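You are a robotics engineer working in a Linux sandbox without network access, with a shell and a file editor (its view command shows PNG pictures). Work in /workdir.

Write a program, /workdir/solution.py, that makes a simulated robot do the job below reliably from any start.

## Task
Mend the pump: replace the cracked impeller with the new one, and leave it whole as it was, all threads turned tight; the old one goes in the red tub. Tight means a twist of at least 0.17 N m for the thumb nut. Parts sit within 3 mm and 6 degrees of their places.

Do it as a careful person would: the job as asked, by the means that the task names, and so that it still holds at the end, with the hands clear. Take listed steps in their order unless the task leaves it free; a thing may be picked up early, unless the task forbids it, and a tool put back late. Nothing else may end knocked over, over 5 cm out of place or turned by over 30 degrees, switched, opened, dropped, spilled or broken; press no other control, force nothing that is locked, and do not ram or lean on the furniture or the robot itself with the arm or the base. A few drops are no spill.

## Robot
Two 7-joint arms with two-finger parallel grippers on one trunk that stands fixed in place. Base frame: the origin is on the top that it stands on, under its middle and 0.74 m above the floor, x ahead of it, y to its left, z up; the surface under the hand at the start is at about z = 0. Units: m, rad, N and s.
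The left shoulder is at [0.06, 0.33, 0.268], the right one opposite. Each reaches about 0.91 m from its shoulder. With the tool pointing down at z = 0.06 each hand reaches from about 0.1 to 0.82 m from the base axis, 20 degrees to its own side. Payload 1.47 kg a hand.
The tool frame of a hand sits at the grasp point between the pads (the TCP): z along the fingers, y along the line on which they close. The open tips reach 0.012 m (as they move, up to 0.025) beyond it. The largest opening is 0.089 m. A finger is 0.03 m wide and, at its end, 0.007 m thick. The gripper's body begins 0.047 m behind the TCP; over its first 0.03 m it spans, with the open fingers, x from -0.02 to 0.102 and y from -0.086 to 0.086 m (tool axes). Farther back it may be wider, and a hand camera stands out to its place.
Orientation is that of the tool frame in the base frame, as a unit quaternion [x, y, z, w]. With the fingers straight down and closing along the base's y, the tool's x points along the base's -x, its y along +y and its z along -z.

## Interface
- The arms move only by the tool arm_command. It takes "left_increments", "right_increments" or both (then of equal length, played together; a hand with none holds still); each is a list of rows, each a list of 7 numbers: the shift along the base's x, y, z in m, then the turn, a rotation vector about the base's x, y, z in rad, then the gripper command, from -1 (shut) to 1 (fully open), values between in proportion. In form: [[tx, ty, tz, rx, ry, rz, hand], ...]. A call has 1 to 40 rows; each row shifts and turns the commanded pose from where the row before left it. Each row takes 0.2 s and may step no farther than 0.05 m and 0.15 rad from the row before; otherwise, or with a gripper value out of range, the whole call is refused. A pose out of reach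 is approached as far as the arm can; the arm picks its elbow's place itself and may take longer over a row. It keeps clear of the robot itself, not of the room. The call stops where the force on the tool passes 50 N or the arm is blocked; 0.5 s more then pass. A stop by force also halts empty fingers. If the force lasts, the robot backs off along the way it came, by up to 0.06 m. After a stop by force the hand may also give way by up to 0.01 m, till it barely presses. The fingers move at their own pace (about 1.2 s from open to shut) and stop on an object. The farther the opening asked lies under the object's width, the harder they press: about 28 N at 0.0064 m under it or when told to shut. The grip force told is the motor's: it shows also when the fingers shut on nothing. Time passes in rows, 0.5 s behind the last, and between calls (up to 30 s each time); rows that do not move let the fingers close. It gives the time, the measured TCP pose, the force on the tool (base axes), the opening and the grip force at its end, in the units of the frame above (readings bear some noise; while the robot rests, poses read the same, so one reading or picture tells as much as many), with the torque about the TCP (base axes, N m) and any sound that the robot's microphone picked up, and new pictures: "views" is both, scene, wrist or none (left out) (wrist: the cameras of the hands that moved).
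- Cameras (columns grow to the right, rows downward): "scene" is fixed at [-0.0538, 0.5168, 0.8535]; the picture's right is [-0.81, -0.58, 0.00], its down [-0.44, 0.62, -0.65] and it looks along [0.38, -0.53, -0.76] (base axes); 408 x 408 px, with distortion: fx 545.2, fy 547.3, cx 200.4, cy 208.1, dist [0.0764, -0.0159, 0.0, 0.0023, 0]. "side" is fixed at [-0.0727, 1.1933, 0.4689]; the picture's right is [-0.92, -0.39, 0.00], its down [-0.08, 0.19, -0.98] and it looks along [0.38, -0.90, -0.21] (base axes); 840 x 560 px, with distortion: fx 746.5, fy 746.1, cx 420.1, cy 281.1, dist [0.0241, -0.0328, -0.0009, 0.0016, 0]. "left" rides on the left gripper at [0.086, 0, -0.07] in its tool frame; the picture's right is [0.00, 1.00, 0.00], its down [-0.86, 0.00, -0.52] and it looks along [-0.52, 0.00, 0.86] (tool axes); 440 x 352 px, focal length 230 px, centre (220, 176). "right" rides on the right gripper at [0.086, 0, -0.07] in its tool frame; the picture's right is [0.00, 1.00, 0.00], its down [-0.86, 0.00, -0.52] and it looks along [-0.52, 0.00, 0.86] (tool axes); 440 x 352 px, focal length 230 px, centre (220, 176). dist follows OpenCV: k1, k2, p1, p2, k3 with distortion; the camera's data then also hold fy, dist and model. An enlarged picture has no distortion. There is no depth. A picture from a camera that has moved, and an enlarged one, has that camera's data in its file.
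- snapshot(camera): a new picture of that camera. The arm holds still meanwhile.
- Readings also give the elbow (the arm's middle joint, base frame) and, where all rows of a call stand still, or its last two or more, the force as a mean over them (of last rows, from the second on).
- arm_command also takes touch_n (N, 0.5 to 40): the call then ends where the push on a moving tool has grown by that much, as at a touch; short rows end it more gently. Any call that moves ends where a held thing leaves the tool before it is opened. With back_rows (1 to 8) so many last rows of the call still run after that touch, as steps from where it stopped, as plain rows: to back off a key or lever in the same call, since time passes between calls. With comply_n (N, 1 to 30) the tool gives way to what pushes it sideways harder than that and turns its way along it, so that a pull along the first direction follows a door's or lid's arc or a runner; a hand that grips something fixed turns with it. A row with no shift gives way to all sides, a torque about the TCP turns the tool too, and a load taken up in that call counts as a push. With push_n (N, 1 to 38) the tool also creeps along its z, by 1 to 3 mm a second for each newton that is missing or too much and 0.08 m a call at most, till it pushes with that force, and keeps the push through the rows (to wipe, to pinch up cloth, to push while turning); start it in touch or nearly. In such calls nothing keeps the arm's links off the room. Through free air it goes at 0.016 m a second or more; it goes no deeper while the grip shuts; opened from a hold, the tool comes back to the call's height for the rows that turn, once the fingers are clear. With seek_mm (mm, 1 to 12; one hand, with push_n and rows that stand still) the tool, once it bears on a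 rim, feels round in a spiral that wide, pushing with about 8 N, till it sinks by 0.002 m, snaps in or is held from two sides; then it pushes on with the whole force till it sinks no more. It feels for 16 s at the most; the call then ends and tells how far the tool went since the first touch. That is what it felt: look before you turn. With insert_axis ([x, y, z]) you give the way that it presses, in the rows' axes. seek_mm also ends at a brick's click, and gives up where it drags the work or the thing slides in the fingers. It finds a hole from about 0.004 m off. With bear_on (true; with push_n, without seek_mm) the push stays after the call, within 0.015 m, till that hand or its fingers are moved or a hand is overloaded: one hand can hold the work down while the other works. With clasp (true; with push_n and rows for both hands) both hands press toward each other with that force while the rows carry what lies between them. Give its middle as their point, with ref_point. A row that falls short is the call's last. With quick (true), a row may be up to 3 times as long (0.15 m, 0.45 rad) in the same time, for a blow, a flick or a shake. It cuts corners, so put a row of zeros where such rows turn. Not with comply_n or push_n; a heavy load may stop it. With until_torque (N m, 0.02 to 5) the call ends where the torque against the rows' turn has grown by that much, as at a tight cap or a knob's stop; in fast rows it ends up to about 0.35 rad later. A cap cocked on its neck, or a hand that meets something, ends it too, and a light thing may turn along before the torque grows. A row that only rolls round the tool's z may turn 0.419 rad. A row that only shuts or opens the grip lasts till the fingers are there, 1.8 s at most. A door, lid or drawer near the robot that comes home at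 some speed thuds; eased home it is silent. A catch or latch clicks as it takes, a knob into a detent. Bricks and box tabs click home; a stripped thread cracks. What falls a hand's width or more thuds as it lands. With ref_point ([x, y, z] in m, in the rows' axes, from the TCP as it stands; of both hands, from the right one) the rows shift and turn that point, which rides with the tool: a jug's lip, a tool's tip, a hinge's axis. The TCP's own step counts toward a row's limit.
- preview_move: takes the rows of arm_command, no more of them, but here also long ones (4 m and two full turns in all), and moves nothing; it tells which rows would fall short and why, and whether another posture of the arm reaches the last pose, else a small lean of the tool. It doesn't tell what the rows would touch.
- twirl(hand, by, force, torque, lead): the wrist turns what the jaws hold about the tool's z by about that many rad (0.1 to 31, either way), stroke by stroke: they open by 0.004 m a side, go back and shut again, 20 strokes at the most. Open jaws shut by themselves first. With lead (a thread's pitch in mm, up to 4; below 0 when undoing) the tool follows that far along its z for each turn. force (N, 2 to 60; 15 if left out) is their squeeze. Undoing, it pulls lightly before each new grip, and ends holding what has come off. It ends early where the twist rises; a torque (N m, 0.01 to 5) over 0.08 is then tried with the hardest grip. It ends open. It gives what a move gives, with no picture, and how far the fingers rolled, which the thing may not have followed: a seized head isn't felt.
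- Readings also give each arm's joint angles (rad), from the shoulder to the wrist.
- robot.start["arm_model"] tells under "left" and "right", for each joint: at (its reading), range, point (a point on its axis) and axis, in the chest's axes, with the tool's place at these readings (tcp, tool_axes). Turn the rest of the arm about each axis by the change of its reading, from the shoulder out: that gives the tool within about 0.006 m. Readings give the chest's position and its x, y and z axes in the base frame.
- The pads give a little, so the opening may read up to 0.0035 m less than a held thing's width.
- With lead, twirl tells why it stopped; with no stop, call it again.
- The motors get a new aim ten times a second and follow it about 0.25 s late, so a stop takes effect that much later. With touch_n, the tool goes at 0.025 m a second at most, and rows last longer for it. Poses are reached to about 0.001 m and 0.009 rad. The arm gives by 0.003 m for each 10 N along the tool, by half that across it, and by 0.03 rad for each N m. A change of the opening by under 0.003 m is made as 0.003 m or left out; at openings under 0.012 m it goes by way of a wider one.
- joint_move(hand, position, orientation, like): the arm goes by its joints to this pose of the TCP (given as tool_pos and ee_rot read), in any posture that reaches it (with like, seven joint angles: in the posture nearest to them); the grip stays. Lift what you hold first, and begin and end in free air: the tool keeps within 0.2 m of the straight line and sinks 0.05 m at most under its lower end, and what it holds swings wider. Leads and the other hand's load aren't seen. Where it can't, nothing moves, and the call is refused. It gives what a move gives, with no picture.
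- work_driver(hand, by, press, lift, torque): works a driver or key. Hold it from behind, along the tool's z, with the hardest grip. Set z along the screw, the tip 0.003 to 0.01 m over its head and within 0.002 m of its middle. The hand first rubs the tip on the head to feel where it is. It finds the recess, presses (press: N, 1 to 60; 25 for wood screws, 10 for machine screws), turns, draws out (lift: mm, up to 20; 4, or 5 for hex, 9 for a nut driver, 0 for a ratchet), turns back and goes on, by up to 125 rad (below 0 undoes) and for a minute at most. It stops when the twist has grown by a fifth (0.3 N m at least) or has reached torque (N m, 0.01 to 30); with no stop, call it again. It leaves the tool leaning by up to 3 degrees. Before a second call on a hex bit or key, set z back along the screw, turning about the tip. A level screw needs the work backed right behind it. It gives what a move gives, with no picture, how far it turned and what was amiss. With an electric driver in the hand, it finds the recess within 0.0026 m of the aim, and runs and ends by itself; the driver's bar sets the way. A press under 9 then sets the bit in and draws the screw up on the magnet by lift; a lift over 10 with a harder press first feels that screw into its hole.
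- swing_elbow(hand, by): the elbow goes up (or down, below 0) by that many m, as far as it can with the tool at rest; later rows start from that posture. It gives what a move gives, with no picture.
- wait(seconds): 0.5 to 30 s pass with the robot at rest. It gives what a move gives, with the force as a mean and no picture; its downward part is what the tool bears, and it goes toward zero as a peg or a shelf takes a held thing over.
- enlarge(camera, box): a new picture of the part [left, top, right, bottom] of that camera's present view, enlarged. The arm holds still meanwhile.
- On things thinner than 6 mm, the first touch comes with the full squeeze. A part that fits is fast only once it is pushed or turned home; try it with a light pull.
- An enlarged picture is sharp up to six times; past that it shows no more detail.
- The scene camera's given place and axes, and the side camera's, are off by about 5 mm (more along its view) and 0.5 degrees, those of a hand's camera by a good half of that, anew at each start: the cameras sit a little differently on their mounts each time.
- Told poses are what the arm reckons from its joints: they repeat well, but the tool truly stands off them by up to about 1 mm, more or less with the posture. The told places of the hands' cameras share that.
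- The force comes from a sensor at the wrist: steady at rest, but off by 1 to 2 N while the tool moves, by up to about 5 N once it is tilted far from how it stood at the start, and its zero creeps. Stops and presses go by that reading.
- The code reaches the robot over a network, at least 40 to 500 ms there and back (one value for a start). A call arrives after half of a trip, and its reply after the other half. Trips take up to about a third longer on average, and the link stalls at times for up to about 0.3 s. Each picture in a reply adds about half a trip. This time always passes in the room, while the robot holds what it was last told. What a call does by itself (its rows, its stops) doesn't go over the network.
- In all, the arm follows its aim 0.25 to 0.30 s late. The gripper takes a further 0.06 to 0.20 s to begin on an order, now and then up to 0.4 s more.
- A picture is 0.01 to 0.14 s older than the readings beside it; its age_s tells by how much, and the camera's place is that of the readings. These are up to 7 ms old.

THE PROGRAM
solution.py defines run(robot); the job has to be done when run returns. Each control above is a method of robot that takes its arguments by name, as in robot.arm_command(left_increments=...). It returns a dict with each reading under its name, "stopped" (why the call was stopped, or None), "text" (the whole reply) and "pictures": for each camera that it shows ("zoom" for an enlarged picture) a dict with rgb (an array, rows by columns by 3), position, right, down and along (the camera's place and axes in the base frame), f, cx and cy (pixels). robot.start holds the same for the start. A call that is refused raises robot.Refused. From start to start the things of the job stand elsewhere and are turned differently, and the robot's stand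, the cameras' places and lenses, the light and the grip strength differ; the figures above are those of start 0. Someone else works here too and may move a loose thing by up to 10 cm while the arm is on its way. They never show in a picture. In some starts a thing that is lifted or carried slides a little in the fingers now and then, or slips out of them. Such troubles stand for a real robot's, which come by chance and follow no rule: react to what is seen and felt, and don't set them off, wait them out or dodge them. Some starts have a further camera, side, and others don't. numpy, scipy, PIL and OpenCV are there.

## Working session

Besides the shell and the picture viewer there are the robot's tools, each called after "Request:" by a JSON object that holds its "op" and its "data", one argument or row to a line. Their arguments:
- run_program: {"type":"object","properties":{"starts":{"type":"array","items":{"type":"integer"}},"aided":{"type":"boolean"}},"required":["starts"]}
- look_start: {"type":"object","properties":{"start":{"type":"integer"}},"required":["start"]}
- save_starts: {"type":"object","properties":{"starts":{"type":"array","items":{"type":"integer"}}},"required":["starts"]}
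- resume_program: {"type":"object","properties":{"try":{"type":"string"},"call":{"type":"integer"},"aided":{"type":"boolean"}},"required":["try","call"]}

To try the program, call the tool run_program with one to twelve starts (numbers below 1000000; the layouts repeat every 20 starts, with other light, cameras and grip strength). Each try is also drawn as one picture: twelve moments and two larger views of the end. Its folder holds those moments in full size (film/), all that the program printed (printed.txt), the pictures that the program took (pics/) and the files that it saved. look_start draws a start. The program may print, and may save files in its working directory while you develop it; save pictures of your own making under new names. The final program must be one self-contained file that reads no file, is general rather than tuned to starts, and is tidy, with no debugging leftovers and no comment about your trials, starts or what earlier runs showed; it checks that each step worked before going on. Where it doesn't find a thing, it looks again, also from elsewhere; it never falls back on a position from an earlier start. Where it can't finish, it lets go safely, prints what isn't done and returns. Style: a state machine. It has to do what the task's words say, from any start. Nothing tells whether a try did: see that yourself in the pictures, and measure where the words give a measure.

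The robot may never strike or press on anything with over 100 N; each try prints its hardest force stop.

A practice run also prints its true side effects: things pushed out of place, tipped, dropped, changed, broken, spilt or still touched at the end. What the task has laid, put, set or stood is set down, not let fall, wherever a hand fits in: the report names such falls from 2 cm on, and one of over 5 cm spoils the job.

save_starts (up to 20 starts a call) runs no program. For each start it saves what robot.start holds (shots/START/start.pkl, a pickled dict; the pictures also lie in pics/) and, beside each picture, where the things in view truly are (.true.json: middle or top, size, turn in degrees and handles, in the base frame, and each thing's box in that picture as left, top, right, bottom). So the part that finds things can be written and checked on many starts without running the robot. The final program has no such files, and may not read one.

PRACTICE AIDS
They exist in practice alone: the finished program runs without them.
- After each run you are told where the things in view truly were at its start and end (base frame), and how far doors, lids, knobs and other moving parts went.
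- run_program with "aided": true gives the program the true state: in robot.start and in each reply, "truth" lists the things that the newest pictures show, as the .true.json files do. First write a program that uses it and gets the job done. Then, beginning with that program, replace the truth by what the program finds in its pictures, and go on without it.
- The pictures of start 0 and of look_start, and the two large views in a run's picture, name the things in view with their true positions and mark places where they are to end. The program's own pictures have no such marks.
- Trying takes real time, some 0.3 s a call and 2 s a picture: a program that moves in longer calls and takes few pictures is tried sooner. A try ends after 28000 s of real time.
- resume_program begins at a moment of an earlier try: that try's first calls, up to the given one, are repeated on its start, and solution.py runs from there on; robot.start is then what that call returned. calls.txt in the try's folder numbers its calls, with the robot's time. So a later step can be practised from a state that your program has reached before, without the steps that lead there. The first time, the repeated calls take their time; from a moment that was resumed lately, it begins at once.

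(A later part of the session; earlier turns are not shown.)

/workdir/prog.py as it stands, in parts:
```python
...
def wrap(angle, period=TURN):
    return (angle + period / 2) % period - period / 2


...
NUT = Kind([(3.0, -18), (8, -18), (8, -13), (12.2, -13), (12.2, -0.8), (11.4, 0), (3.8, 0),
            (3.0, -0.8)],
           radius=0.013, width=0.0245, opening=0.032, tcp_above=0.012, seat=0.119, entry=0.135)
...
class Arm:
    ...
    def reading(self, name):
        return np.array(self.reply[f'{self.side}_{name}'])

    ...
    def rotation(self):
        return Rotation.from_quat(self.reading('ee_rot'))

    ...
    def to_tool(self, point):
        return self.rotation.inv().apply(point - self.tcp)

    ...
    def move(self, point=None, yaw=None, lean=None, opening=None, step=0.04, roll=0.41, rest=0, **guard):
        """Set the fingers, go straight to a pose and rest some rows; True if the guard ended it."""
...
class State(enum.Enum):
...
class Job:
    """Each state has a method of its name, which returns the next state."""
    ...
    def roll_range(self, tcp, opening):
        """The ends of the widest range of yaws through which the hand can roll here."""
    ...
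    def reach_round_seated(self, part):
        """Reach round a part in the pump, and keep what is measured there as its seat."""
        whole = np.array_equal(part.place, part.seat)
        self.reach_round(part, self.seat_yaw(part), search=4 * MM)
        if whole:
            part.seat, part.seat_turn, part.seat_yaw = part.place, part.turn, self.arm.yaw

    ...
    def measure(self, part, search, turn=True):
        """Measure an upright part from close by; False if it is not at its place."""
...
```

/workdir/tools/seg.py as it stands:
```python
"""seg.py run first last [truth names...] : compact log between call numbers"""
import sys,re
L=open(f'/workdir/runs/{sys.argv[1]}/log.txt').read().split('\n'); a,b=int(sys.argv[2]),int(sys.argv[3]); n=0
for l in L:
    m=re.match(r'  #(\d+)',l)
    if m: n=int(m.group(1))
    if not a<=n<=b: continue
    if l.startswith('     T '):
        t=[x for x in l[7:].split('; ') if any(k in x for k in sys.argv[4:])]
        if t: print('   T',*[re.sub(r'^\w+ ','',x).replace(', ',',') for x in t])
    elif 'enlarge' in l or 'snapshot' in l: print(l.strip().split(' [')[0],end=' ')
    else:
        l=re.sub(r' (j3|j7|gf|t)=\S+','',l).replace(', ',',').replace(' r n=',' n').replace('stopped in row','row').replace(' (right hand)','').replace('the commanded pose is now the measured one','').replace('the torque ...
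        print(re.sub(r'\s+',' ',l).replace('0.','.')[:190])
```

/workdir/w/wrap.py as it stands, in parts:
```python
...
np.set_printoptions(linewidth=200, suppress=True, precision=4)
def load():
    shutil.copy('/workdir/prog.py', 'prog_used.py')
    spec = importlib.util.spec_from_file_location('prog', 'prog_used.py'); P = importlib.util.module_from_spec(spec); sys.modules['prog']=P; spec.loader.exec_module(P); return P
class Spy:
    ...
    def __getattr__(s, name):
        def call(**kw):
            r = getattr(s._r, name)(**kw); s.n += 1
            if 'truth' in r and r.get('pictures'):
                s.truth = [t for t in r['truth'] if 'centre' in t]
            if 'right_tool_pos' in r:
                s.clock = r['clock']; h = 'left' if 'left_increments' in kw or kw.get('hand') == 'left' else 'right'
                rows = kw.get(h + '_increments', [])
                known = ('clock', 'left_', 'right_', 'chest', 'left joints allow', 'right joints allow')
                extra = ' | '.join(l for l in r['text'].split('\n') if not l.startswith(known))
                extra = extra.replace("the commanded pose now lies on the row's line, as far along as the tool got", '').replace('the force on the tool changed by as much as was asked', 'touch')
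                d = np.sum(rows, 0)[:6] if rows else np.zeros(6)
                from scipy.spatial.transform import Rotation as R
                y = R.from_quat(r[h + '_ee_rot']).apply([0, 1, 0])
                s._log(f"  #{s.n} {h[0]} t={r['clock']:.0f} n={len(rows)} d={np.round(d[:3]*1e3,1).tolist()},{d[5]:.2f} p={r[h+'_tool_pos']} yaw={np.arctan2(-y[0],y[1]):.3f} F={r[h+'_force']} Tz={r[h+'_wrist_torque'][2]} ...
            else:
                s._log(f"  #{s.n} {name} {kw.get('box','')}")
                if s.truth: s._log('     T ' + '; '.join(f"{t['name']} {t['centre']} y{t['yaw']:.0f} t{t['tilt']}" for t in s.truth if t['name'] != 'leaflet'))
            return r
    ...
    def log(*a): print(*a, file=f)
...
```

View /workdir/start0/pics/000_scene.png

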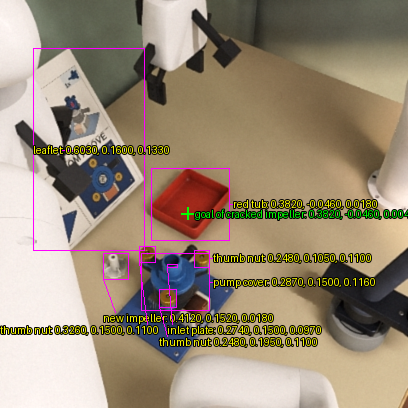

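```bash
cd /workdir && grep -n "STATE\|SAY" runs/033_start3/log.txt | cut -d: -f2- | tail -22; python tools/seg.py 033_start3 1985 2062 cover nut plate | cut -c1-220 | head -130
```

```text
STATE FIT thumb nut 1 #1915 t=2612
SAY The thumb nut 1 has shifted in the fingers; taking it anew.
STATE SET_ASIDE thumb nut 1 #1920 t=2617
STATE PICK_UP thumb nut 1 #1926 t=2628
STATE FIT thumb nut 1 #1940 t=2644
SAY The thumb nut 1 has shifted in the fingers; taking it anew.
STATE SET_ASIDE thumb nut 1 #1945 t=2649
STATE PICK_UP thumb nut 1 #1951 t=2660
STATE FIT thumb nut 1 #1963 t=2675
SAY The thumb nut 1 has shifted in the fingers; taking it anew.
STATE SET_ASIDE thumb nut 1 #1968 t=2680
STATE PICK_UP thumb nut 1 #1974 t=2691
STATE FIT thumb nut 1 #1987 t=2706
STATE SCREW_ON thumb nut 1 #1999 t=2720
SAY SCREW_ON: the thumb nut 1 does not sit in its place
STATE RECOVER thumb nut 1 #2049 t=2839
STATE PICK_UP thumb nut 1 #2050 t=2841
STATE RECOVER thumb nut 1 #2088 t=2908
SAY Not finished: the thumb nut 1 was not found.
SAY Not done: the thumb nut 1 is astray.
SAY Not done: the thumb nut 2 is on the table.
SAY Not done: the thumb nut 3 is on the table.
 #1985 n1 d=[.1,-.4,.0],.00 p=[.3032,.2155,.0303] yaw=-1.913 F=[.2,.0,-.1] Tz=.02 o=.0323 
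 #1986 n2 d=[.0,.0,.0],.00 p=[.3032,.2154,.0303] yaw=-1.913 F=[.1,-.3,.0] Tz=.02 o=.0231 
 #1987 n1 d=[.0,.0,4.0],.00 p=[.3032,.2153,.07] yaw=-1.913 F=[-.3,.0,-.7] Tz=.02 o=.0231 
STATE FIT thumb nut 1 #1987
 #1988 n4 d=[.0,.0,135.0],.00 p=[.3033,.2144,.205] yaw=-1.913 F=[-.3,-.1,-.5] Tz=.02 o=.0231 
 #1989 n5 d=[22.0,-163.9,.0],-.02 p=[.3256,.051,.2048] yaw=-1.929 F=[.1,-.2,-1.0] Tz=.02 o=.0231 
 #1990 n1 d=[.0,.0,.0],.00 p=[.3254,.0516,.2047] yaw=-1.926 F=[.1,.3,-.8] Tz=.02 o=.0231 
 #1991 n2 d=[.0,.0,-51.0],.00 p=[.3255,.0514,.1534] yaw=-1.926 F=[-.3,.2,-.3] Tz=.02 o=.0231 
#1992 enlarge    T plate [0.274,0.05,0.097] y-91 t0 cover [0.287,0.051,0.116] y-90 t0 nut [0.325,0.051,0.132] y-133 t0 nut [0.134,0.144,0.009] y9 t0 nut [0.329,-0.106,0.009] y41 t0
 fit NUT [.3247 .0522 .1411] d=[-.9 .6] s=.49
 inhand thumb nut 1 [ .43 -1.05 12.3 ] True
 #1993 n1 d=[.8,-.8,.0],.00 p=[.3266,.0506,.1537] yaw=-1.929 F=[.0,.1,-.7] Tz=.02 o=.0231 
 #1994 n1 d=[-.4,.2,.2],.00 p=[.3265,.0506,.1536] yaw=-1.926 F=[.1,.1,-.6] Tz=.02 o=.0231 
 #1995 n1 d=[-.3,.2,.3],.00 p=[.3254,.0513,.1551] yaw=-1.926 F=[.2,.2,-.7] Tz=.02 o=.0231 
 #1996 n1 d=[.5,-.3,-.8],.00 p=[.3265,.0506,.1535] yaw=-1.929 F=[-.3,.3,-.6] Tz=.02 o=.0231 
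 #1997 n1 d=[-.3,.2,.4],.00 p=[.3254,.0511,.1545] yaw=-1.926 F=[-.2,.3,-.6] Tz=.02 o=.0231 
 #1998 n11 d=[.0,.0,-21.0],.00 p=[.3268,.0508,.1374] yaw=-1.929 F=[-.4,.2,.5] Tz=.01 o=.0231 row 11: touch; 
 #1999 n1 d=[.0,.0,.0],.00 p=[.3259,.0514,.1372] yaw=-1.929 F=[-.1,.2,.1] Tz=.02 o=.0323 
STATE SCREW_ON thumb nut 1 #1999
 #2000 n7 d=[.0,.0,.0],2.67 p=[.3258,.0513,.1373] yaw=.747 F=[-.2,-.1,-.3] Tz=.01 o=.0323 
 #2001 n1 d=[-.8,.8,-.4],.00 p=[.325,.0519,.1372] yaw=.743 F=[-.1,.0,-.4] Tz=.02 o=.0323 
 #2002 n2 d=[.0,.0,-1.0],.00 p=[.3262,.0502,.1374] yaw=.745 F=[.4,-4.8,3.3] Tz=.0 o=.0248 
 #2003 n14 d=[.0,.0,.0],-5.70 p=[.3263,.0505,.1363] yaw=1.333 F=[1.4,-3.5,1.0] Tz=.04 o=.0248 
 #2004 n15 d=[.0,.0,.0],5.70 p=[.3249,.0519,.1358] yaw=.747 F=[-.1,-.2,-.1] Tz=.02 o=.032 
 #2005 n1 d=[.0,.0,.3],.00 p=[.3251,.0517,.136] yaw=.743 F=[.1,.1,-.1] Tz=.02 o=.032 
 #2006 n2 d=[.0,.0,-1.0],.00 p=[.3264,.0505,.1361] yaw=.741 F=[1.8,-3.1,.6] Tz=.02 o=.0248 
 #2007 n14 d=[.0,.0,.0],-5.70 p=[.3265,.0503,.1348] yaw=1.327 F=[3.1,-1.2,-.3] Tz=.04 o=.0248 
 #2008 n15 d=[.0,.0,.0],5.70 p=[.3251,.0519,.1351] yaw=.754 F=[.0,.2,-.1] Tz=.03 o=.0317 
 #2009 n1 d=[.0,.0,.2],.00 p=[.3252,.0518,.1351] yaw=.749 F=[.3,.2,-.1] Tz=.02 o=.0317 
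 #2010 n2 d=[.0,.0,-1.0],.00 p=[.3263,.0503,.1352] yaw=.743 F=[1.9,-2.7,1.7] Tz=.03 o=.0231 
 #2011 n14 d=[.0,.0,.0],-5.70 p=[.3264,.0504,.1341] yaw=1.327 F=[.8,-3.1,.8] Tz=.04 o=.0231 
 #2012 n15 d=[.0,.0,.0],5.70 p=[.3246,.0519,.1343] yaw=.747 F=[-.3,.3,-.3] Tz=.02 o=.0323 
 #2013 n1 d=[.0,.0,.3],.00 p=[.3249,.0517,.1342] yaw=.741 F=[-.2,.1,-.3] Tz=.02 o=.0323 
 #2014 n2 d=[.0,.0,-1.0],.00 p=[.3263,.0504,.1343] yaw=.745 F=[1.7,-2.5,1.9] Tz=.03 o=.0244 
 #2015 n14 d=[.0,.0,.0],-5.70 p=[.3265,.0504,.1337] yaw=1.330 F=[2.8,-1.3,-.2] Tz=.04 o=.0244 
 #2016 n15 d=[.0,.0,.0],5.70 p=[.3249,.0516,.1334] yaw=.750 F=[-.3,-.1,.1] Tz=.01 o=.0323 
 #2017 n1 d=[.0,.0,.3],.00 p=[.3245,.0517,.1334] yaw=.747 F=[-.1,.6,.3] Tz=.02 o=.0323 
 #2018 n1 d=[.5,.0,.5],.00 p=[.3255,.051,.1345] yaw=.747 F=[-.1,.2,-.1] Tz=.02 o=.0323 
 #2019 n1 d=[-.2,.5,-.3],.00 p=[.3255,.0523,.1346] yaw=.745 F=[-.3,.4,.2] Tz=.01 o=.0323 
 #2020 n1 d=[-.2,-.4,-.4],.00 p=[.3244,.0517,.1334] yaw=.747 F=[-.2,.3,-.1] Tz=.02 o=.0323 
 #2021 n1 d=[.6,.0,.5],.00 p=[.326,.052,.1343] yaw=.747 F=[-.1,.1,-.5] Tz=.02 o=.0323 
 #2022 n2 d=[.0,.0,-1.0],.00 p=[.3268,.0511,.1345] yaw=.743 F=[1.9,-2.3,2.1] Tz=.03 o=.0248 
 #2023 n14 d=[.0,.0,.0],-5.70 p=[.3267,.0513,.1335] yaw=1.327 F=[2.5,-1.5,-.2] Tz=.05 o=.0248 
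 #2024 n15 d=[.0,.0,.0],5.70 p=[.3259,.0515,.1331] yaw=.749 F=[.0,.3,-.3] Tz=.03 o=.032 
 #2025 n1 d=[.0,.0,.3],.00 p=[.3259,.0516,.1331] yaw=.747 F=[.2,.1,.0] Tz=.02 o=.032 
 #2026 n1 d=[-.4,.1,.2],.00 p=[.3249,.052,.1342] yaw=.747 F=[-.1,-.2,.0] Tz=.02 o=.032 
 #2027 n2 d=[.0,.0,-1.0],.00 p=[.3266,.0505,.1343] yaw=.745 F=[.7,-5.0,3.3] Tz=.0 o=.0248 
 #2028 n14 d=[.0,.0,.0],-5.70 p=[.3266,.0505,.133] yaw=1.328 F=[1.9,-4.1,.2] Tz=.05 o=.0244 
 #2029 n15 d=[.0,.0,.0],5.70 p=[.3252,.0517,.1327] yaw=.750 F=[.3,.1,-.2] Tz=.02 o=.0317 
 #2030 n1 d=[.0,.0,.2],.00 p=[.3251,.0518,.1326] yaw=.745 F=[.1,.2,-.2] Tz=.02 o=.0317 
 #2031 n2 d=[.0,.0,-1.0],.00 p=[.3264,.0505,.1329] yaw=.743 F=[1.7,-2.6,.3] Tz=.04 o=.0231 
 #2032 n26 d=[.0,.0,.0],-5.70 p=[.3265,.0503,.132] yaw=1.330 F=[1.1,-4.1,1.0] Tz=.05 o=.0231 
 #2033 n15 d=[.0,.0,.0],5.70 p=[.3253,.052,.132] yaw=.747 F=[.2,.2,-.2] Tz=.01 o=.0323 
 #2034 n1 d=[.0,.0,.3],.00 p=[.325,.0518,.1319] yaw=.743 F=[.0,-.2,.2] Tz=.02 o=.0323 
 #2035 n2 d=[.0,.0,-1.0],.00 p=[.3264,.0504,.1329] yaw=.741 F=[.0,-5.2,4.3] Tz=-.01 o=.0241 
 #2036 n26 d=[.0,.0,.0],-5.70 p=[.3267,.0514,.1319] yaw=1.323 F=[1.7,-1.7,2.2] Tz=.05 o=.0231 
 #2037 n15 d=[.0,.0,.0],5.70 p=[.325,.0521,.1311] yaw=.749 F=[-.1,.4,-.2] Tz=.02 o=.0323 
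 #2038 n1 d=[.0,.0,.3],.00 p=[.3248,.0522,.1312] yaw=.743 F=[-.2,.4,-.2] Tz=.02 o=.0323 
 #2039 n1 d=[.3,-.3,.0],.00 p=[.3261,.0515,.1314] yaw=.743 F=[-.3,.2,-.4] Tz=.02 o=.0323 
 #2040 n1 d=[-.6,.1,-.1],.00 p=[.3251,.0524,.1312] yaw=.743 F=[-.1,.2,-.4] Tz=.02 o=.0323 
 #2041 n1 d=[.1,-.5,.0],.00 p=[.3256,.0505,.131] yaw=.743 F=[.0,.2,-.2] Tz=.02 o=.0323 
 #2042 n1 d=[-.2,.8,.1],.00 p=[.3249,.0522,.1313] yaw=.743 F=[.0,.1,-.3] Tz=.01 o=.0323 
 #2043 n2 d=[.0,.0,-1.0],.00 p=[.3267,.0506,.1311] yaw=.741 F=[2.0,-2.7,.4] Tz=.01 o=.0231 
 #2044 n26 d=[.0,.0,.0],-5.70 p=[.3268,.0506,.1311] yaw=.570 F=[1.0,-.3,-.1] Tz=-.03 o=.0231 row 3: torque; 
 #2045 n8 d=[.0,.0,.0],-2.77 p=[.3262,.0507,.1311] yaw=-2.197 F=[-.1,.0,-.2] Tz=.03 o=.0323 
 #2046 n1 d=[-1.5,1.1,-.1],.00 p=[.3257,.0518,.131] yaw=-2.195 F=[.2,.3,-.2] Tz=.02 o=.0323 
 #2047 n1 d=[-.3,-.1,.0],.00 p=[.3247,.0517,.1312] yaw=-2.195 F=[.2,.5,.0] Tz=.01 o=.0323 
 #2048 n1 d=[.4,.0,-.1],.00 p=[.3251,.0516,.1311] yaw=-2.195 F=[.1,.3,.1] Tz=.02 o=.0323 
#2049 enlarge    T plate [0.274,0.05,0.097] y-91 t0 cover [0.289,0.05,0.118] y-90 t7 nut [0.326,0.05,0.109] y122 t0 nut [0.134,0.144,0.009] y9 t0 nut [0.329,-0.106,0.009] y41 t0
 fit NUT [.3265 .0531 .119 ] d=[1.2 1.4] s=.54
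SAY SCREW_ON: the thumb nut 1 does not sit in its place
STATE RECOVER thumb nut 1 #2049
 #2050 n4 d=[.0,.0,74.0],.00 p=[.3253,.0516,.2056] yaw=-2.195 F=[.2,.4,-.4] Tz=.02 o=.0323 
STATE PICK_UP thumb nut 1 #2050
 #2051 n4 d=[1.2,1.4,45.0],-.39 p=[.3267,.0527,.2499] yaw=-2.587 F=[.3,.5,-.3] Tz=.02 o=.0888 
 #2052 n1 d=[.0,.0,.0],.00 p=[.3268,.0529,.25] yaw=-2.584 F=[.1,.3,.0] Tz=.02 o=.0888 
#2053 snapshot    T plate [0.274,0.05,0.097] y-90 t0 cover [0.29,0.05,0.119] y-90 t8 nut [0.326,0.05,0.109] y115 t0 nut [0.134,0.144,0.009] y9 t0 nut [0.329,-0.106,0.009] y41 t0
 #2054 n20 d=[.0,.0,8.0],2.75 p=[.3262,.0531,.3304] yaw=.172 F=[.1,.1,-.2] Tz=.02 o=.0888 
 #2055 n1 d=[.0,.0,.0],.00 p=[.3263,.0532,.3302] yaw=.168 F=[.1,.2,-.3] Tz=.02 o=.0888 
#2056 snapshot    T plate [0.274,0.05,0.097] y-90 t0 cover [0.29,0.05,0.119] y-90 t8 nut [0.326,0.05,0.109] y115 t0 nut [0.134,0.144,0.009] y9 t0 nut [0.329,-0.106,0.009] y41 t0
 #2057 n5 d=[-136.5,46.9,9.0],-.17 p=[.1899,.1,.4207] yaw=.002 F=[.2,.3,-.1] Tz=.02 o=.0888 
#2058 snapshot    T plate [0.274,0.05,0.097] y-90 t0 cover [0.29,0.05,0.119] y-90 t8 nut [0.326,0.05,0.109] y115 t0 nut [0.134,0.144,0.009] y9 t0 nut [0.329,-0.106,0.009] y41 t0
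 #2059 n6 d=[.0,-24.0,.0],.00 p=[.1898,-.1408,.42] yaw=.006 F=[.4,.2,.1] Tz=.01 o=.0888 
#2060 snapshot    T plate [0.274,0.05,0.097] y-90 t0 cover [0.29,0.05,0.119] y-90 t8 nut [0.326,0.05,0.109] y115 t0 nut [0.134,0.144,0.009] y9 t0 nut [0.329,-0.106,0.009] y41 t0
 #2061 n24 d=[156.7,-20.0,-215.0],-3.14 p=[.3468,-.3399,.2047] yaw=-3.134 F=[-.1,.5,-.1] Tz=.02 o=.0317 
 #2062 n4 d=[.0,.0,-135.0],.00 p=[.3467,-.3393,.07] yaw=-3.136 F=[-.1,.1,.1] Tz=.02 o=.0317 
```

```bash
cd /workdir && grep  "STATE\|SAY" runs/033_start11/log.txt | grep -v "PICK_UP\|SET_ASIDE" | awk '{k=$2$3$4$5; if (k!=p2) print; p2=p; p=k}' | head -40; grep -n "MOUNT" runs/033_start*/log.txt; python tools/seg.py 033_start11 55 75 | cut -c1-160
```

```text
STATE SURVEY  #0 t=0
STATE MEASURE_PUMP  #8 t=11
STATE UNSCREW thumb nut 1 #18 t=22
STATE UNSCREW thumb nut 2 #66 t=116
STATE UNSCREW thumb nut 3 #105 t=208
STATE LIFT_OUT cover #144 t=292
STATE LIFT_OUT inlet plate #165 t=317
STATE LIFT_OUT cracked impeller #182 t=340
STATE DISCARD cracked impeller #193 t=354
STATE FIT new impeller #223 t=400
SAY The new impeller has shifted in the fingers; taking it anew.
STATE FIT new impeller #250 t=439
STATE FIT new impeller #273 t=471
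STATE FIT inlet plate #301 t=501
SAY The inlet plate has shifted in the fingers; taking it anew.
STATE FIT inlet plate #328 t=534
STATE FIT inlet plate #354 t=568
STATE FIT inlet plate #377 t=597
STATE FIT inlet plate #399 t=626
STATE FIT inlet plate #424 t=657
STATE FIT inlet plate #458 t=698
STATE FIT inlet plate #483 t=729
STATE FIT cover #507 t=755
SAY The cover has shifted in the fingers; taking it anew.
STATE FIT cover #530 t=785
STATE FIT cover #557 t=818
STATE FIT cover #580 t=849
STATE FIT cover #607 t=880
STATE FIT cover #630 t=909
STATE FIT cover #659 t=944
STATE FIT thumb nut 1 #700 t=987
STATE SCREW_ON thumb nut 1 #707 t=998
SAY The thumb nut 1 is tight: 0.26 N m.
STATE FIT thumb nut 2 #823 t=1182
SAY The thumb nut 2 has shifted in the fingers; taking it anew.
STATE SCREW_ON thumb nut 2 #2565 t=3083
SAY SCREW_ON: the arm was stopped: stopped in row 15 (right hand): the force on the tool passed its limit at 62 N (the readings are from after the stop); the commanded pose is now the measured one
STATE RECOVER thumb nut 2 #2586 t=3136
STATE SCREW_ON thumb nut 2 #2587 t=3137
SAY SCREW_ON: the arm was stopped: stopped in row 8 (right hand): the force on the tool passed its limit at 50 N (the readings are from after the stop); the commanded pose is now the measured one
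runs/033_start11/log.txt:60:     MOUNT [-0.0010405048664201583, 0.00037133487471661454, -0.0027513784836212907, -0.002837384509678875, 0.009797314921941126, 0.004217116379858787] [0.3235 0.0489 0.0007]
runs/033_start3/log.txt:58:     MOUNT [6.649231354037653e-06, -0.000642209381584051, 0.00032417857770700945, -0.0027417152017722153, -0.005469398243394441, -0.0021496537121404825] [ 0.2731  0.0518 -0.0041]
 #55 n15 d=[.0,.0,.0],5.70 p=[.3766,.0501,.136] yaw=.635 F=[4.2,3.5,.0] Tz=-.01 o=.0231 
 #56 n15 d=[.0,.0,.0],-5.70 p=[.3752,.0484,.1345] yaw=1.203 F=[-.1,.3,.2] Tz=.01 o=.0323 
 #57 n1 d=[.0,.0,.8],.00 p=[.3747,.0489,.1357] yaw=1.210 F=[-.3,.2,.1] Tz=.0 o=.0323 
 #58 n15 d=[.0,.0,.0],5.70 p=[.3761,.0502,.1366] yaw=.633 F=[2.5,1.2,1.1] Tz=.01 o=.0231 
 #59 n3 d=[.0,.0,4.0],.00 p=[.3759,.0501,.1392] yaw=.633 F=[3.3,2.2,-1.9] Tz=.01 o=.0231 
 #60 n4 d=[.0,.0,13.6],.00 p=[.3749,.049,.1532] yaw=.628 F=[-.1,.4,-.7] Tz=.0 o=.0231 
 #61 n2 d=[.0,.0,52.0],.00 p=[.3742,.0493,.2049] yaw=.628 F=[-.3,.1,-.6] Tz=.01 o=.0231 
STATE SET_ASIDE thumb nut 1 #61
 #62 n5 d=[-9.0,161.1,.0],-.39 p=[.2854,.2104,.205] yaw=.237 F=[-.1,.5,.3] Tz=.02 o=.0231 
 #63 n3 d=[.0,.0,-12.0],.00 p=[.2848,.2105,.0859] yaw=.239 F=[-.4,.4,.5] Tz=.02 o=.0231 
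 #64 n9 d=[.0,.0,-43.0],.00 p=[.2849,.21,.0417] yaw=.239 F=[-.3,-.1,-.4] Tz=.01 o=.0231 
 #65 n12 d=[.0,.0,-24.0],.00 p=[.2846,.2105,.0295] yaw=.237 F=[.0,.5,.6] Tz=.01 o=.0231 row 9: touch; 
 #66 n4 d=[.0,.0,4.0],.00 p=[.2853,.21,.0692] yaw=.237 F=[-.4,.1,-.2] Tz=.01 o=.0323 
STATE UNSCREW thumb nut 2 #66
 #67 n4 d=[.0,.0,135.5],.00 p=[.2844,.2099,.2053] yaw=.237 F=[-.4,.1,.0] Tz=.01 o=.0323 
 #68 n15 d=[12.5,-116.1,.0],-2.06 p=[.2977,.0934,.2048] yaw=-1.832 F=[-.2,.1,.2] Tz=.01 o=.0323 
 #69 n1 d=[.0,.0,-34.0],.00 p=[.2978,.0941,.1707] yaw=-1.829 F=[-.1,.4,.1] Tz=.01 o=.0323 
#70 enlarge  fit NUT [.2977 .0938 .119 ] d=[ .2 -.1] s=.49
 #71 n1 d=[.2,-.1,.0],.00 p=[.2976,.0938,.1707] yaw=-1.829 F=[-.2,.2,.0] Tz=.01 o=.0323 
 #72 n8 d=[.0,.0,-4.0],.00 p=[.2974,.0939,.1307] yaw=-1.829 F=[-.1,.2,.4] Tz=.02 o=.0323 
#73 enlarge  fit NUT [.2976 .0938 .119 ] d=[-.1 . ] s=.46
 #74 n1 d=[-.1,.0,.0],.00 p=[.2974,.0939,.1314] yaw=-1.829 F=[-.2,.2,.4] Tz=.01 o=.0323 
 #75 n8 d=[.0,.0,.0],-3.03 p=[.2972,.0939,.1311] yaw=1.418 F=[.0,.0,-.2] Tz=.0 o=.0323 
```

```bash
cd /workdir && python tools/seg.py 033_start11 900 960 nut cover| cut -c1-200 | head -90
```

```text
 #900 n11 d=[.0,.0,-21.0],.00 p=[.2978,.0943,.1457] yaw=-2.017 F=[.1,.3,.6] Tz=.02 o=.0231 row 7: touch; 
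 #901 n1 d=[.0,.0,8.3],.00 p=[.2978,.0949,.1546] yaw=-2.017 F=[.5,.8,.2] Tz=.01 o=.0231 
#902 enlarge    T cover [0.339,0.05,0.119] y-90 t8 nut [0.376,0.05,0.108] y21 t0 nut [0.298,0.096,0.134] y177 t1 nut [0.166,0.1,0.009] y13 t0
 fit NUT [.2974 .0953 .1427] d=[ . -.2] s=.48
 inhand thumb nut 2 [ .18 -.53 11.9 ] True
 #903 n1 d=[.0,-2.6,.0],.00 p=[.2984,.0923,.1543] yaw=-2.017 F=[.2,.7,-.1] Tz=.03 o=.0231 
 #904 n1 d=[-.3,-.2,-.2],.00 p=[.2982,.0918,.1543] yaw=-2.017 F=[.3,.7,.0] Tz=.01 o=.0231 
 #905 n11 d=[.0,.0,-21.0],.00 p=[.2976,.0928,.1404] yaw=-2.017 F=[.6,1.6,1.4] Tz=.02 o=.0231 row 10: touch; 
 #906 n2 d=[.0,.0,13.6],.00 p=[.2973,.0916,.1539] yaw=-2.017 F=[.2,.8,.1] Tz=.01 o=.0231 
SAY The thumb nut 2 does not go on; taking it anew.
STATE SET_ASIDE thumb nut 2 #906
 #907 n2 d=[.0,.0,51.0],.00 p=[.2972,.0911,.2046] yaw=-2.017 F=[.5,.7,.0] Tz=.02 o=.0231 
 #908 n3 d=[-13.0,118.0,.0],.00 p=[.2847,.2096,.2049] yaw=-2.017 F=[.1,.5,.1] Tz=.02 o=.0231 
 #909 n3 d=[.0,.0,-12.0],.00 p=[.2851,.2098,.0857] yaw=-2.017 F=[.5,.8,.1] Tz=.02 o=.0231 
 #910 n9 d=[.0,.0,-43.0],.00 p=[.2848,.2101,.042] yaw=-2.017 F=[.5,.7,.1] Tz=.02 o=.0231 
 #911 n12 d=[.0,.0,-24.0],.00 p=[.2849,.2101,.0296] yaw=-2.017 F=[.2,.8,1.0] Tz=.02 o=.0231 row 9: touch; 
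 #912 n4 d=[.0,.0,4.0],.00 p=[.2849,.2098,.0683] yaw=-2.017 F=[.3,.7,.8] Tz=.02 o=.0323 
STATE PICK_UP thumb nut 2 #912
 #913 n4 d=[.0,.0,135.4],.00 p=[.2843,.2096,.2047] yaw=-2.017 F=[.8,1.0,.5] Tz=.01 o=.0323 
 #914 n3 d=[-.5,.5,45.0],.00 p=[.2841,.2103,.2487] yaw=-2.014 F=[.5,.4,.2] Tz=.02 o=.0888 
#915 snapshot    T cover [0.339,0.05,0.119] y-90 t8 nut [0.376,0.05,0.108] y21 t0 nut [0.285,0.212,0.009] y177 t0 nut [0.166,0.1,0.009] y13 t0
 #916 n3 d=[.5,-2.0,-45.0],.00 p=[.2851,.208,.2049] yaw=-2.014 F=[.5,.6,.7] Tz=.01 o=.0315 
 #917 n4 d=[.0,.0,-135.0],.00 p=[.2846,.2085,.0692] yaw=-2.014 F=[.7,.6,.4] Tz=.02 o=.0315 
#918 enlarge    T cover [0.339,0.05,0.119] y-90 t8 nut [0.376,0.05,0.108] y21 t0 nut [0.285,0.212,0.009] y177 t0 nut [0.166,0.1,0.009] y13 t0
 fit NUT [.2846 .211 .018 ] d=[-.4 2.5] s=.46
 #919 n1 d=[-.4,2.5,.0],.00 p=[.2843,.2106,.0688] yaw=-2.014 F=[.6,.7,.7] Tz=.02 o=.0315 
 #920 n1 d=[.2,.3,.8],.00 p=[.2845,.2115,.0701] yaw=-2.014 F=[.2,.9,.6] Tz=.02 o=.0315 
 #921 n8 d=[.0,.0,-4.0],.00 p=[.2842,.2107,.0299] yaw=-2.014 F=[.3,.6,.5] Tz=.02 o=.0315 
#922 enlarge    T cover [0.339,0.05,0.119] y-90 t8 nut [0.376,0.05,0.108] y21 t0 nut [0.285,0.212,0.009] y177 t0 nut [0.166,0.1,0.009] y13 t0
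 fit NUT [.2846 .2108 .018 ] d=[ . -.2] s=.48
 #923 n1 d=[.0,-.2,.0],.00 p=[.2842,.2107,.0303] yaw=-2.014 F=[.5,.6,.5] Tz=.03 o=.0315 
 #924 n1 d=[.3,.1,-.2],.00 p=[.2841,.2107,.0302] yaw=-2.014 F=[.4,.5,.6] Tz=.03 o=.0315 
 #925 n1 d=[.4,.1,-.1],.00 p=[.2857,.2114,.0304] yaw=-2.014 F=[.4,.6,.1] Tz=.02 o=.0315 
 #926 n1 d=[-.8,-.4,-.3],.00 p=[.2842,.2107,.0299] yaw=-2.014 F=[.5,.8,.3] Tz=.02 o=.0315 
 #927 n1 d=[.3,.1,.1],.00 p=[.2843,.2105,.0297] yaw=-2.014 F=[.5,.9,.2] Tz=.02 o=.0315 
 #928 n2 d=[.0,.0,.0],.00 p=[.2843,.2106,.0297] yaw=-2.014 F=[.5,1.0,.5] Tz=.02 o=.0231 
 #929 n1 d=[.0,.0,4.0],.00 p=[.2853,.211,.0706] yaw=-2.014 F=[.6,1.0,-.2] Tz=.02 o=.0231 
STATE FIT thumb nut 2 #929
 #930 n4 d=[.0,.0,135.0],.00 p=[.2845,.2105,.2039] yaw=-2.014 F=[.7,.4,.4] Tz=.02 o=.0231 
 #931 n3 d=[13.0,-117.0,.0],.05 p=[.2977,.0936,.2045] yaw=-1.958 F=[.5,.7,.2] Tz=.01 o=.0231 
 #932 n2 d=[.0,.0,-51.0],.00 p=[.2976,.0941,.1541] yaw=-1.958 F=[.4,.9,-.1] Tz=.02 o=.0231 
#933 enlarge    T cover [0.339,0.05,0.119] y-90 t8 nut [0.376,0.05,0.108] y21 t0 nut [0.298,0.096,0.133] y-180 t0 nut [0.166,0.1,0.009] y13 t0
 fit NUT [.2979 .0951 .1424] d=[.1 .7] s=.46
 inhand thumb nut 2 [ 1.03 -.17 11.7 ] True
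 #934 n1 d=[-.3,-1.0,.0],.00 p=[.2973,.093,.1533] yaw=-1.958 F=[.5,1.1,-.2] Tz=.02 o=.0231 
 #935 n11 d=[.0,.0,-21.0],.00 p=[.2978,.0929,.1407] yaw=-1.958 F=[.4,.3,.9] Tz=.02 o=.0231 row 10: touch; 
 #936 n2 d=[.0,.0,13.3],.00 p=[.2977,.093,.1538] yaw=-1.959 F=[.6,.6,.0] Tz=.01 o=.0231 
#937 enlarge    T cover [0.339,0.05,0.119] y-90 t8 nut [0.376,0.05,0.108] y21 t0 nut [0.298,0.095,0.133] y-180 t0 nut [0.166,0.1,0.009] y13 t0
 fit NUT [.2976 .0938 .1421] d=[-.4 -.2] s=.46
 inhand thumb nut 2 [ .69 -.47 11.7 ] True
 #938 n1 d=[1.1,.2,.0],.00 p=[.2986,.0925,.1533] yaw=-1.958 F=[.5,.4,-.2] Tz=.02 o=.0231 
 #939 n1 d=[-.1,.3,.5],.00 p=[.2984,.0937,.1545] yaw=-1.958 F=[.5,.8,.1] Tz=.02 o=.0231 
 #940 n1 d=[.0,-.5,-.3],.00 p=[.2986,.0926,.1543] yaw=-1.958 F=[.7,.8,.1] Tz=.01 o=.0231 
 #941 n1 d=[-.1,.3,-.2],.00 p=[.2985,.0926,.1543] yaw=-1.958 F=[.7,.8,.2] Tz=.01 o=.0231 
 #942 n11 d=[.0,.0,-21.0],.00 p=[.2982,.0934,.145] yaw=-1.958 F=[.4,.9,-.1] Tz=.02 o=.0231 row 7: touch; 
 #943 n1 d=[.0,.0,9.0],.00 p=[.298,.0929,.1551] yaw=-1.959 F=[.8,.6,-.1] Tz=.01 o=.0231 
#944 enlarge    T cover [0.339,0.05,0.119] y-90 t8 nut [0.376,0.05,0.108] y21 t0 nut [0.299,0.095,0.134] y-180 t0 nut [0.166,0.1,0.009] y13 t0
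 fit NUT [.2982 .0938 .1434] d=[.3 .1] s=.46
 inhand thumb nut 2 [ .9 -.23 11.7 ] True
 #945 n1 d=[-1.7,-.1,.0],.00 p=[.297,.0935,.1546] yaw=-1.958 F=[.5,.6,.3] Tz=.02 o=.0231 
 #946 n1 d=[-.2,-.4,-.4],.00 p=[.2957,.0925,.1547] yaw=-1.958 F=[.5,.8,.1] Tz=.02 o=.0231 
 #947 n1 d=[.7,.3,-.5],.00 p=[.2972,.0929,.1539] yaw=-1.958 F=[.4,.6,.1] Tz=.02 o=.0231 
 #948 n1 d=[-.3,.0,.1],.00 p=[.2971,.0926,.1541] yaw=-1.958 F=[.7,.4,-.1] Tz=.02 o=.0231 
 #949 n1 d=[-.3,.2,-.1],.00 p=[.2961,.0931,.1538] yaw=-1.958 F=[.6,.8,-.1] Tz=.02 o=.0231 
 #950 n11 d=[.0,.0,-21.0],.00 p=[.2971,.0933,.1409] yaw=-1.958 F=[.8,1.0,1.2] Tz=.02 o=.0231 row 9: touch; 
 #951 n2 d=[.0,.0,13.1],.00 p=[.2964,.093,.1542] yaw=-1.959 F=[.7,.7,.3] Tz=.01 o=.0231 
#952 enlarge    T cover [0.339,0.05,0.119] y-90 t8 nut [0.376,0.05,0.108] y21 t0 nut [0.297,0.095,0.133] y-180 t0 nut [0.166,0.1,0.009] y13 t0
 fit NUT [.2964 .0939 .1425] d=[-.2 . ] s=.45
 inhand thumb nut 2 [ .82 -.41 11.7 ] True
 #953 n1 d=[.9,.7,.0],.00 p=[.2977,.0936,.1538] yaw=-1.958 F=[.4,.3,.0] Tz=.02 o=.0231 
 #954 n11 d=[.0,.0,-21.0],.00 p=[.2975,.0942,.1406] yaw=-1.958 F=[.7,.3,.9] Tz=.02 o=.0231 row 10: touch; 
 #955 n2 d=[.0,.0,13.4],.00 p=[.2974,.0939,.1538] yaw=-1.958 F=[.6,.9,.2] Tz=.01 o=.0231 
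#956 enlarge    T cover [0.339,0.05,0.119] y-90 t8 nut [0.376,0.05,0.108] y21 t0 nut [0.298,0.095,0.133] y-180 t0 nut [0.166,0.1,0.009] y13 t0
 fit NUT [.2973 .0948 .1421] d=[-.1 . ] s=.44
 inhand thumb nut 2 [ .79 -.5 11.7 ] True
 #957 n1 d=[.1,-1.4,.0],.00 p=[.2972,.0927,.1535] yaw=-1.958 F=[.7,.7,.0] Tz=.01 o=.0231 
 #958 n1 d=[.4,-.4,.4],.00 p=[.298,.0916,.1543] yaw=-1.959 F=[.9,.6,.2] Tz=.02 o=.0231 
 #959 n1 d=[-.2,.4,-.2],.00 p=[.2979,.0917,.1542] yaw=-1.958 F=[.8,.6,.3] Tz=.02 o=.0231 
 #960 n1 d=[-.1,.3,-.1],.00 p=[.2969,.0928,.1542] yaw=-1.958 F=[.5,.6,.3] Tz=.02 o=.0231 
```

```bash
cd /workdir && python - <<'E'
import re
s=open('w/wrap.py').read()
s=s.replace("r = getattr(s._r, name)(**kw); s.n += 1","if s.n >= CAP: raise RuntimeError('call cap')\n            r = getattr(s._r, name)(**kw); s.n += 1").replace("def load():","CAP = 1100\ndef load():")
open('w/wrap.py','w').write(s)
E
cat > solution.py <<'E'
import sys; sys.path.insert(0,'/workdir/w')
import wrap, numpy as np
def patch(P, spy, log):
    def unscrew(self):
        arm, nut = self.arm, self.part
        self.reach_round_seated(nut)
        least, most = self.roll_range(arm.tcp, P.NUT.opening)
        seat = nut.seat.copy()
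        for yaw in np.linspace(least, most, 8):
            arm.move(seat + 0.012*P.UP, yaw=yaw, opening=P.NUT.opening, rest=2)
            self.measure(nut, 0.003, turn=False); a = nut.place.copy(); f0 = arm.reading('force'); p0 = arm.tcp
            arm.move(opening=0.0, rest=3); f1 = arm.reading('force'); p1 = arm.tcp
            self.measure(nut, 0.003, turn=False); b = nut.place.copy()
            R = arm.rotation.inv()
            log('EXP yaw %.2f' % yaw, 'open', np.round((a-seat)[:2]*1e3,1), 'shut', np.round((b-seat)[:2]*1e3,1), 'inhand', np.round(arm.to_tool(b)[:2]*1e3,1), 'dF', np.round(R.apply(f1-f0)[:2],1), 'dp', np.round(R.apply(p1-p0)[:2]*1e3,1), 'o', arm.reading('opening'))
            arm.move(opening=P.NUT.opening)
        return P.State.DONE
    P.Job.unscrew = unscrew
def run(robot): wrap.run(robot, patch)
E
```

```text
(no output)
```

Request:
{"op": "run_program", "data": {
  "starts": [3,11,5],
  "aided": true
}}

```text
start 3: the program ran to its end; ended at 77 s after 67 calls; force stops 0; side effects: none; picture: runs/034_start3/film.png
truly, at the start (base frame, m): new impeller middle [0.241, -0.086, 0.018], turned -134.0 degrees; inlet plate middle [0.274, 0.05, 0.097], turned -90.0 degrees; pump cover middle [0.287, 0.05, 0.116], turned -90.0 degrees; thumb nut middle [0.326, 0.05, 0.11], turned -90.0 degrees; thumb nut middle [0.248, 0.095, 0.11], turned -90.0 degrees; thumb nut middle [0.248, 0.005, 0.11], turned -90.0 degrees; cracked impeller middle [0.274, 0.05, 0.088], turned -90.0 degrees; red tub top [0.334, -0.331, 0.004], turned -92.0 degrees; leaflet middle [0.533, 0.062, 0.133], turned -75.0 degrees; red tub middle [0.334, -0.331, 0.018], turned -92.0 degrees
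truly, at the end (base frame, m): new impeller middle [0.241, -0.086, 0.018], turned -134.0 degrees; inlet plate middle [0.274, 0.05, 0.097], turned -90.0 degrees; pump cover middle [0.287, 0.05, 0.116], turned -90.0 degrees; thumb nut middle [0.326, 0.05, 0.11], turned -89.0 degrees; thumb nut middle [0.248, 0.095, 0.11], turned -90.0 degrees; thumb nut middle [0.248, 0.005, 0.11], turned -90.0 degrees; cracked impeller middle [0.274, 0.05, 0.088], turned -90.0 degrees; red tub top [0.334, -0.331, 0.004], turned -92.0 degrees; leaflet middle [0.533, 0.062, 0.133], turned -75.0 degrees; red tub middle [0.334, -0.331, 0.018], turned -92.0 degrees
67:The pump is mended and the cracked impeller is in the tub.

start 11: the program ran to its end; ended at 71 s after 65 calls; force stops 0; side effects: none; picture: runs/034_start11/film.png
truly, at the start (base frame, m): new impeller middle [0.437, 0.076, 0.018], turned -179.0 degrees; inlet plate middle [0.324, 0.05, 0.097], turned -90.0 degrees; pump cover middle [0.337, 0.05, 0.116], turned -90.0 degrees; thumb nut middle [0.376, 0.05, 0.11], turned -90.0 degrees; thumb nut middle [0.298, 0.095, 0.11], turned -90.0 degrees; thumb nut middle [0.298, 0.005, 0.11], turned -90.0 degrees; cracked impeller middle [0.324, 0.05, 0.088], turned -90.0 degrees; red tub top [0.366, -0.183, 0.004], turned -119.0 degrees; red tub middle [0.366, -0.183, 0.018], turned -119.0 degrees
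truly, at the end (base frame, m): new impeller middle [0.437, 0.076, 0.018], turned -179.0 degrees; inlet plate middle [0.324, 0.05, 0.097], turned -90.0 degrees; pump cover middle [0.337, 0.05, 0.116], turned -90.0 degrees; thumb nut middle [0.376, 0.05, 0.11], turned -89.0 degrees; thumb nut middle [0.298, 0.095, 0.11], turned -90.0 degrees; thumb nut middle [0.298, 0.005, 0.11], turned -90.0 degrees; cracked impeller middle [0.324, 0.05, 0.088], turned -90.0 degrees; red tub top [0.366, -0.183, 0.004], turned -119.0 degrees; leaflet middle [0.637, 0.029, 0.133], turned -90.0 degrees; red tub middle [0.366, -0.183, 0.018], turned -119.0 degrees
65:The pump is mended and the cracked impeller is in the tub.

start 5: the program ran to its end; ended at 80 s after 66 calls; force stops 0; side effects: none; picture: runs/034_start5/film.png
truly, at the start (base frame, m): new impeller middle [0.409, 0.093, 0.018], turned -85.0 degrees; inlet plate middle [0.324, 0.2, 0.097], turned -90.0 degrees; pump cover middle [0.337, 0.2, 0.116], turned -90.0 degrees; thumb nut middle [0.376, 0.2, 0.11], turned -90.0 degrees; thumb nut middle [0.298, 0.245, 0.11], turned -90.0 degrees; thumb nut middle [0.298, 0.155, 0.11], turned -90.0 degrees; red tub top [0.169, 0.034, 0.004], turned 23.0 degrees; red tub middle [0.169, 0.034, 0.018], turned 23.0 degrees; leaflet middle [0.588, 0.199, 0.133], turned -89.0 degrees
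truly, at the end (base frame, m): new impeller middle [0.409, 0.093, 0.018], turned -85.0 degrees; inlet plate middle [0.324, 0.2, 0.097], turned -90.0 degrees; pump cover middle [0.337, 0.2, 0.116], turned -90.0 degrees; thumb nut middle [0.376, 0.2, 0.11], turned -89.0 degrees; thumb nut middle [0.298, 0.245, 0.11], turned -90.0 degrees; thumb nut middle [0.298, 0.155, 0.11], turned -90.0 degrees; red tub top [0.169, 0.034, 0.004], turned 23.0 degrees; leaflet middle [0.588, 0.199, 0.133], turned -89.0 degrees; red tub middle [0.169, 0.034, 0.018], turned 23.0 degrees
66:The pump is mended and the cracked impeller is in the tub.
```

```bash
cd /workdir; for s in 3 11 5; do grep -h "EXP\|MOUNT" runs/034_start$s/log.txt | sed 's/\([0-9]\.[0-9]\{4\}\)[0-9]*/\1/g'; done
```

```text
     MOUNT [-0.0004, -0.0007, 0.0004, -0.0025, -0.0036, -0.0014] [ 0.2729  0.0519 -0.004 ]
EXP yaw -5.01 open [ 0.2 -0.5] shut [ 0.3 -0.3] inhand [-0.2  1.7] dF [-0.4 -3.1] dp [ 0.3 -1.8] o 0.0238
EXP yaw -4.20 open [ 0.6 -0.4] shut [ 1.  -0.2] inhand [ 0.4 -0.3] dF [-0.8 -3.7] dp [-0.1 -0.5] o 0.0241
EXP yaw -3.38 open [ 0.3 -0.3] shut [ 0.2 -0.2] inhand [ 0.4 -1.2] dF [-0.3  2.9] dp [-0.   1.1] o 0.0241
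EXP yaw -2.57 open [ 0.2 -0.5] shut [ 0.  -0.2] inhand [-0.5 -2. ] dF [-0.5  3.2] dp [0.3 1.8] o 0.0244
EXP yaw -1.75 open [ 0.  -0.6] shut [ 0.  -0.3] inhand [ 0.  -1.9] dF [0.2 2.6] dp [-0.1  1.7] o 0.0244
EXP yaw -0.94 open [ 0.  -0.4] shut [ 0.6 -0.2] inhand [-0.8  0.2] dF [-0.2 -0.4] dp [0.1 0.1] o 0.0244
EXP yaw -0.13 open [ 0.6 -0.1] shut [ 0.6 -0.3] inhand [-0.6  1.2] dF [ 0.  -2.9] dp [-0.3 -1. ] o 0.0248
EXP yaw 0.69 open [ 0.3 -0.5] shut [ 0.3 -0.4] inhand [0.3 1.9] dF [-0.4 -2.7] dp [-0.  -2.1] o 0.0248
     MOUNT [-0.0003, 0.0006, -0.0027, -0.0009, 0.0064, 0.0028] [0.3235 0.0489 0.0009]
EXP yaw -5.07 open [-0.2  0. ] shut [-0.3 -0.1] inhand [-0.2  0.6] dF [ 0.5 -1. ] dp [ 0.1 -0.4] o 0.0231
EXP yaw -4.26 open [-0.4 -0.2] shut [0.4 0.4] inhand [-0.2  0.7] dF [-0.8 -3.6] dp [-0.2 -1.4] o 0.0235
EXP yaw -3.44 open [-0.2  0.1] shut [-0.4  0.1] inhand [-0.5  1.3] dF [-0.1 -4. ] dp [-0.2 -1.4] o 0.0235
EXP yaw -2.63 open [ 0.3 -0.3] shut [ 0.4 -0.3] inhand [0.2 1.2] dF [ 0.1 -1.2] dp [ 0.  -0.2] o 0.0239
EXP yaw -1.81 open [-0.2 -0.3] shut [-0.1 -0.4] inhand [-0.4 -0.5] dF [-0.1  2.6] dp [-0.   0.7] o 0.0239
EXP yaw -1.00 open [ 0.3 -0.2] shut [0.8 0.1] inhand [-0.5 -0.5] dF [0.7 5.3] dp [-0.2  1.3] o 0.0244
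EXP yaw -0.19 open [0.7 0.8] shut [ 0.5 -0.1] inhand [-1.1 -1.2] dF [-0.6  3. ] dp [0.2 1.7] o 0.0244
EXP yaw 0.63 open [0.1 0.9] shut [0.1 0.8] inhand [-0.9 -0. ] dF [-0.4  2.1] dp [-0.   0.6] o 0.0244
     MOUNT [-0.0019, 0.0023, 0.0076, -0.0095, -0.0017, -0.0009] [0.3243 0.2021 0.0006]
EXP yaw -5.13 open [-0.9 -0.8] shut [-1.2 -1.1] inhand [0.8 0.2] dF [-0.3  2.2] dp [0.2 0.7] o 0.0231
EXP yaw -4.32 open [-0.5 -0.6] shut [-0.7 -0.9] inhand [ 0.3 -1. ] dF [1.9 7. ] dp [-0.   2.1] o 0.0231
EXP yaw -3.50 open [-0.1 -0.7] shut [-0.7 -0.7] inhand [-1.3 -1.4] dF [-0.1  4.5] dp [0.4 1.8] o 0.0231
EXP yaw -2.69 open [-0.6 -0.2] shut [-0.7  0.1] inhand [-0.2 -1.4] dF [-0.5  2.6] dp [0.3 0.8] o 0.0237
EXP yaw -1.87 open [-1.1 -0.2] shut [-0.9 -0.1] inhand [-0.1 -0.3] dF [ 0.2 -1.1] dp [ 0.1 -0. ] o 0.0237
EXP yaw -1.06 open [-1.1 -0.2] shut [-1.1  0. ] inhand [0.7 1.2] dF [-0.8 -3.9] dp [ 0.1 -1.6] o 0.0239
EXP yaw -0.24 open [-1.1 -0.5] shut [-1.4 -0.5] inhand [1.9 1.4] dF [ 0.4 -5.6] dp [-0.1 -2. ] o 0.0239
EXP yaw 0.57 open [-1.2  0.3] shut [-1.  -0.5] inhand [0.8 0.9] dF [ 0.2 -2.4] dp [-0.  -0.5] o 0.0244
```

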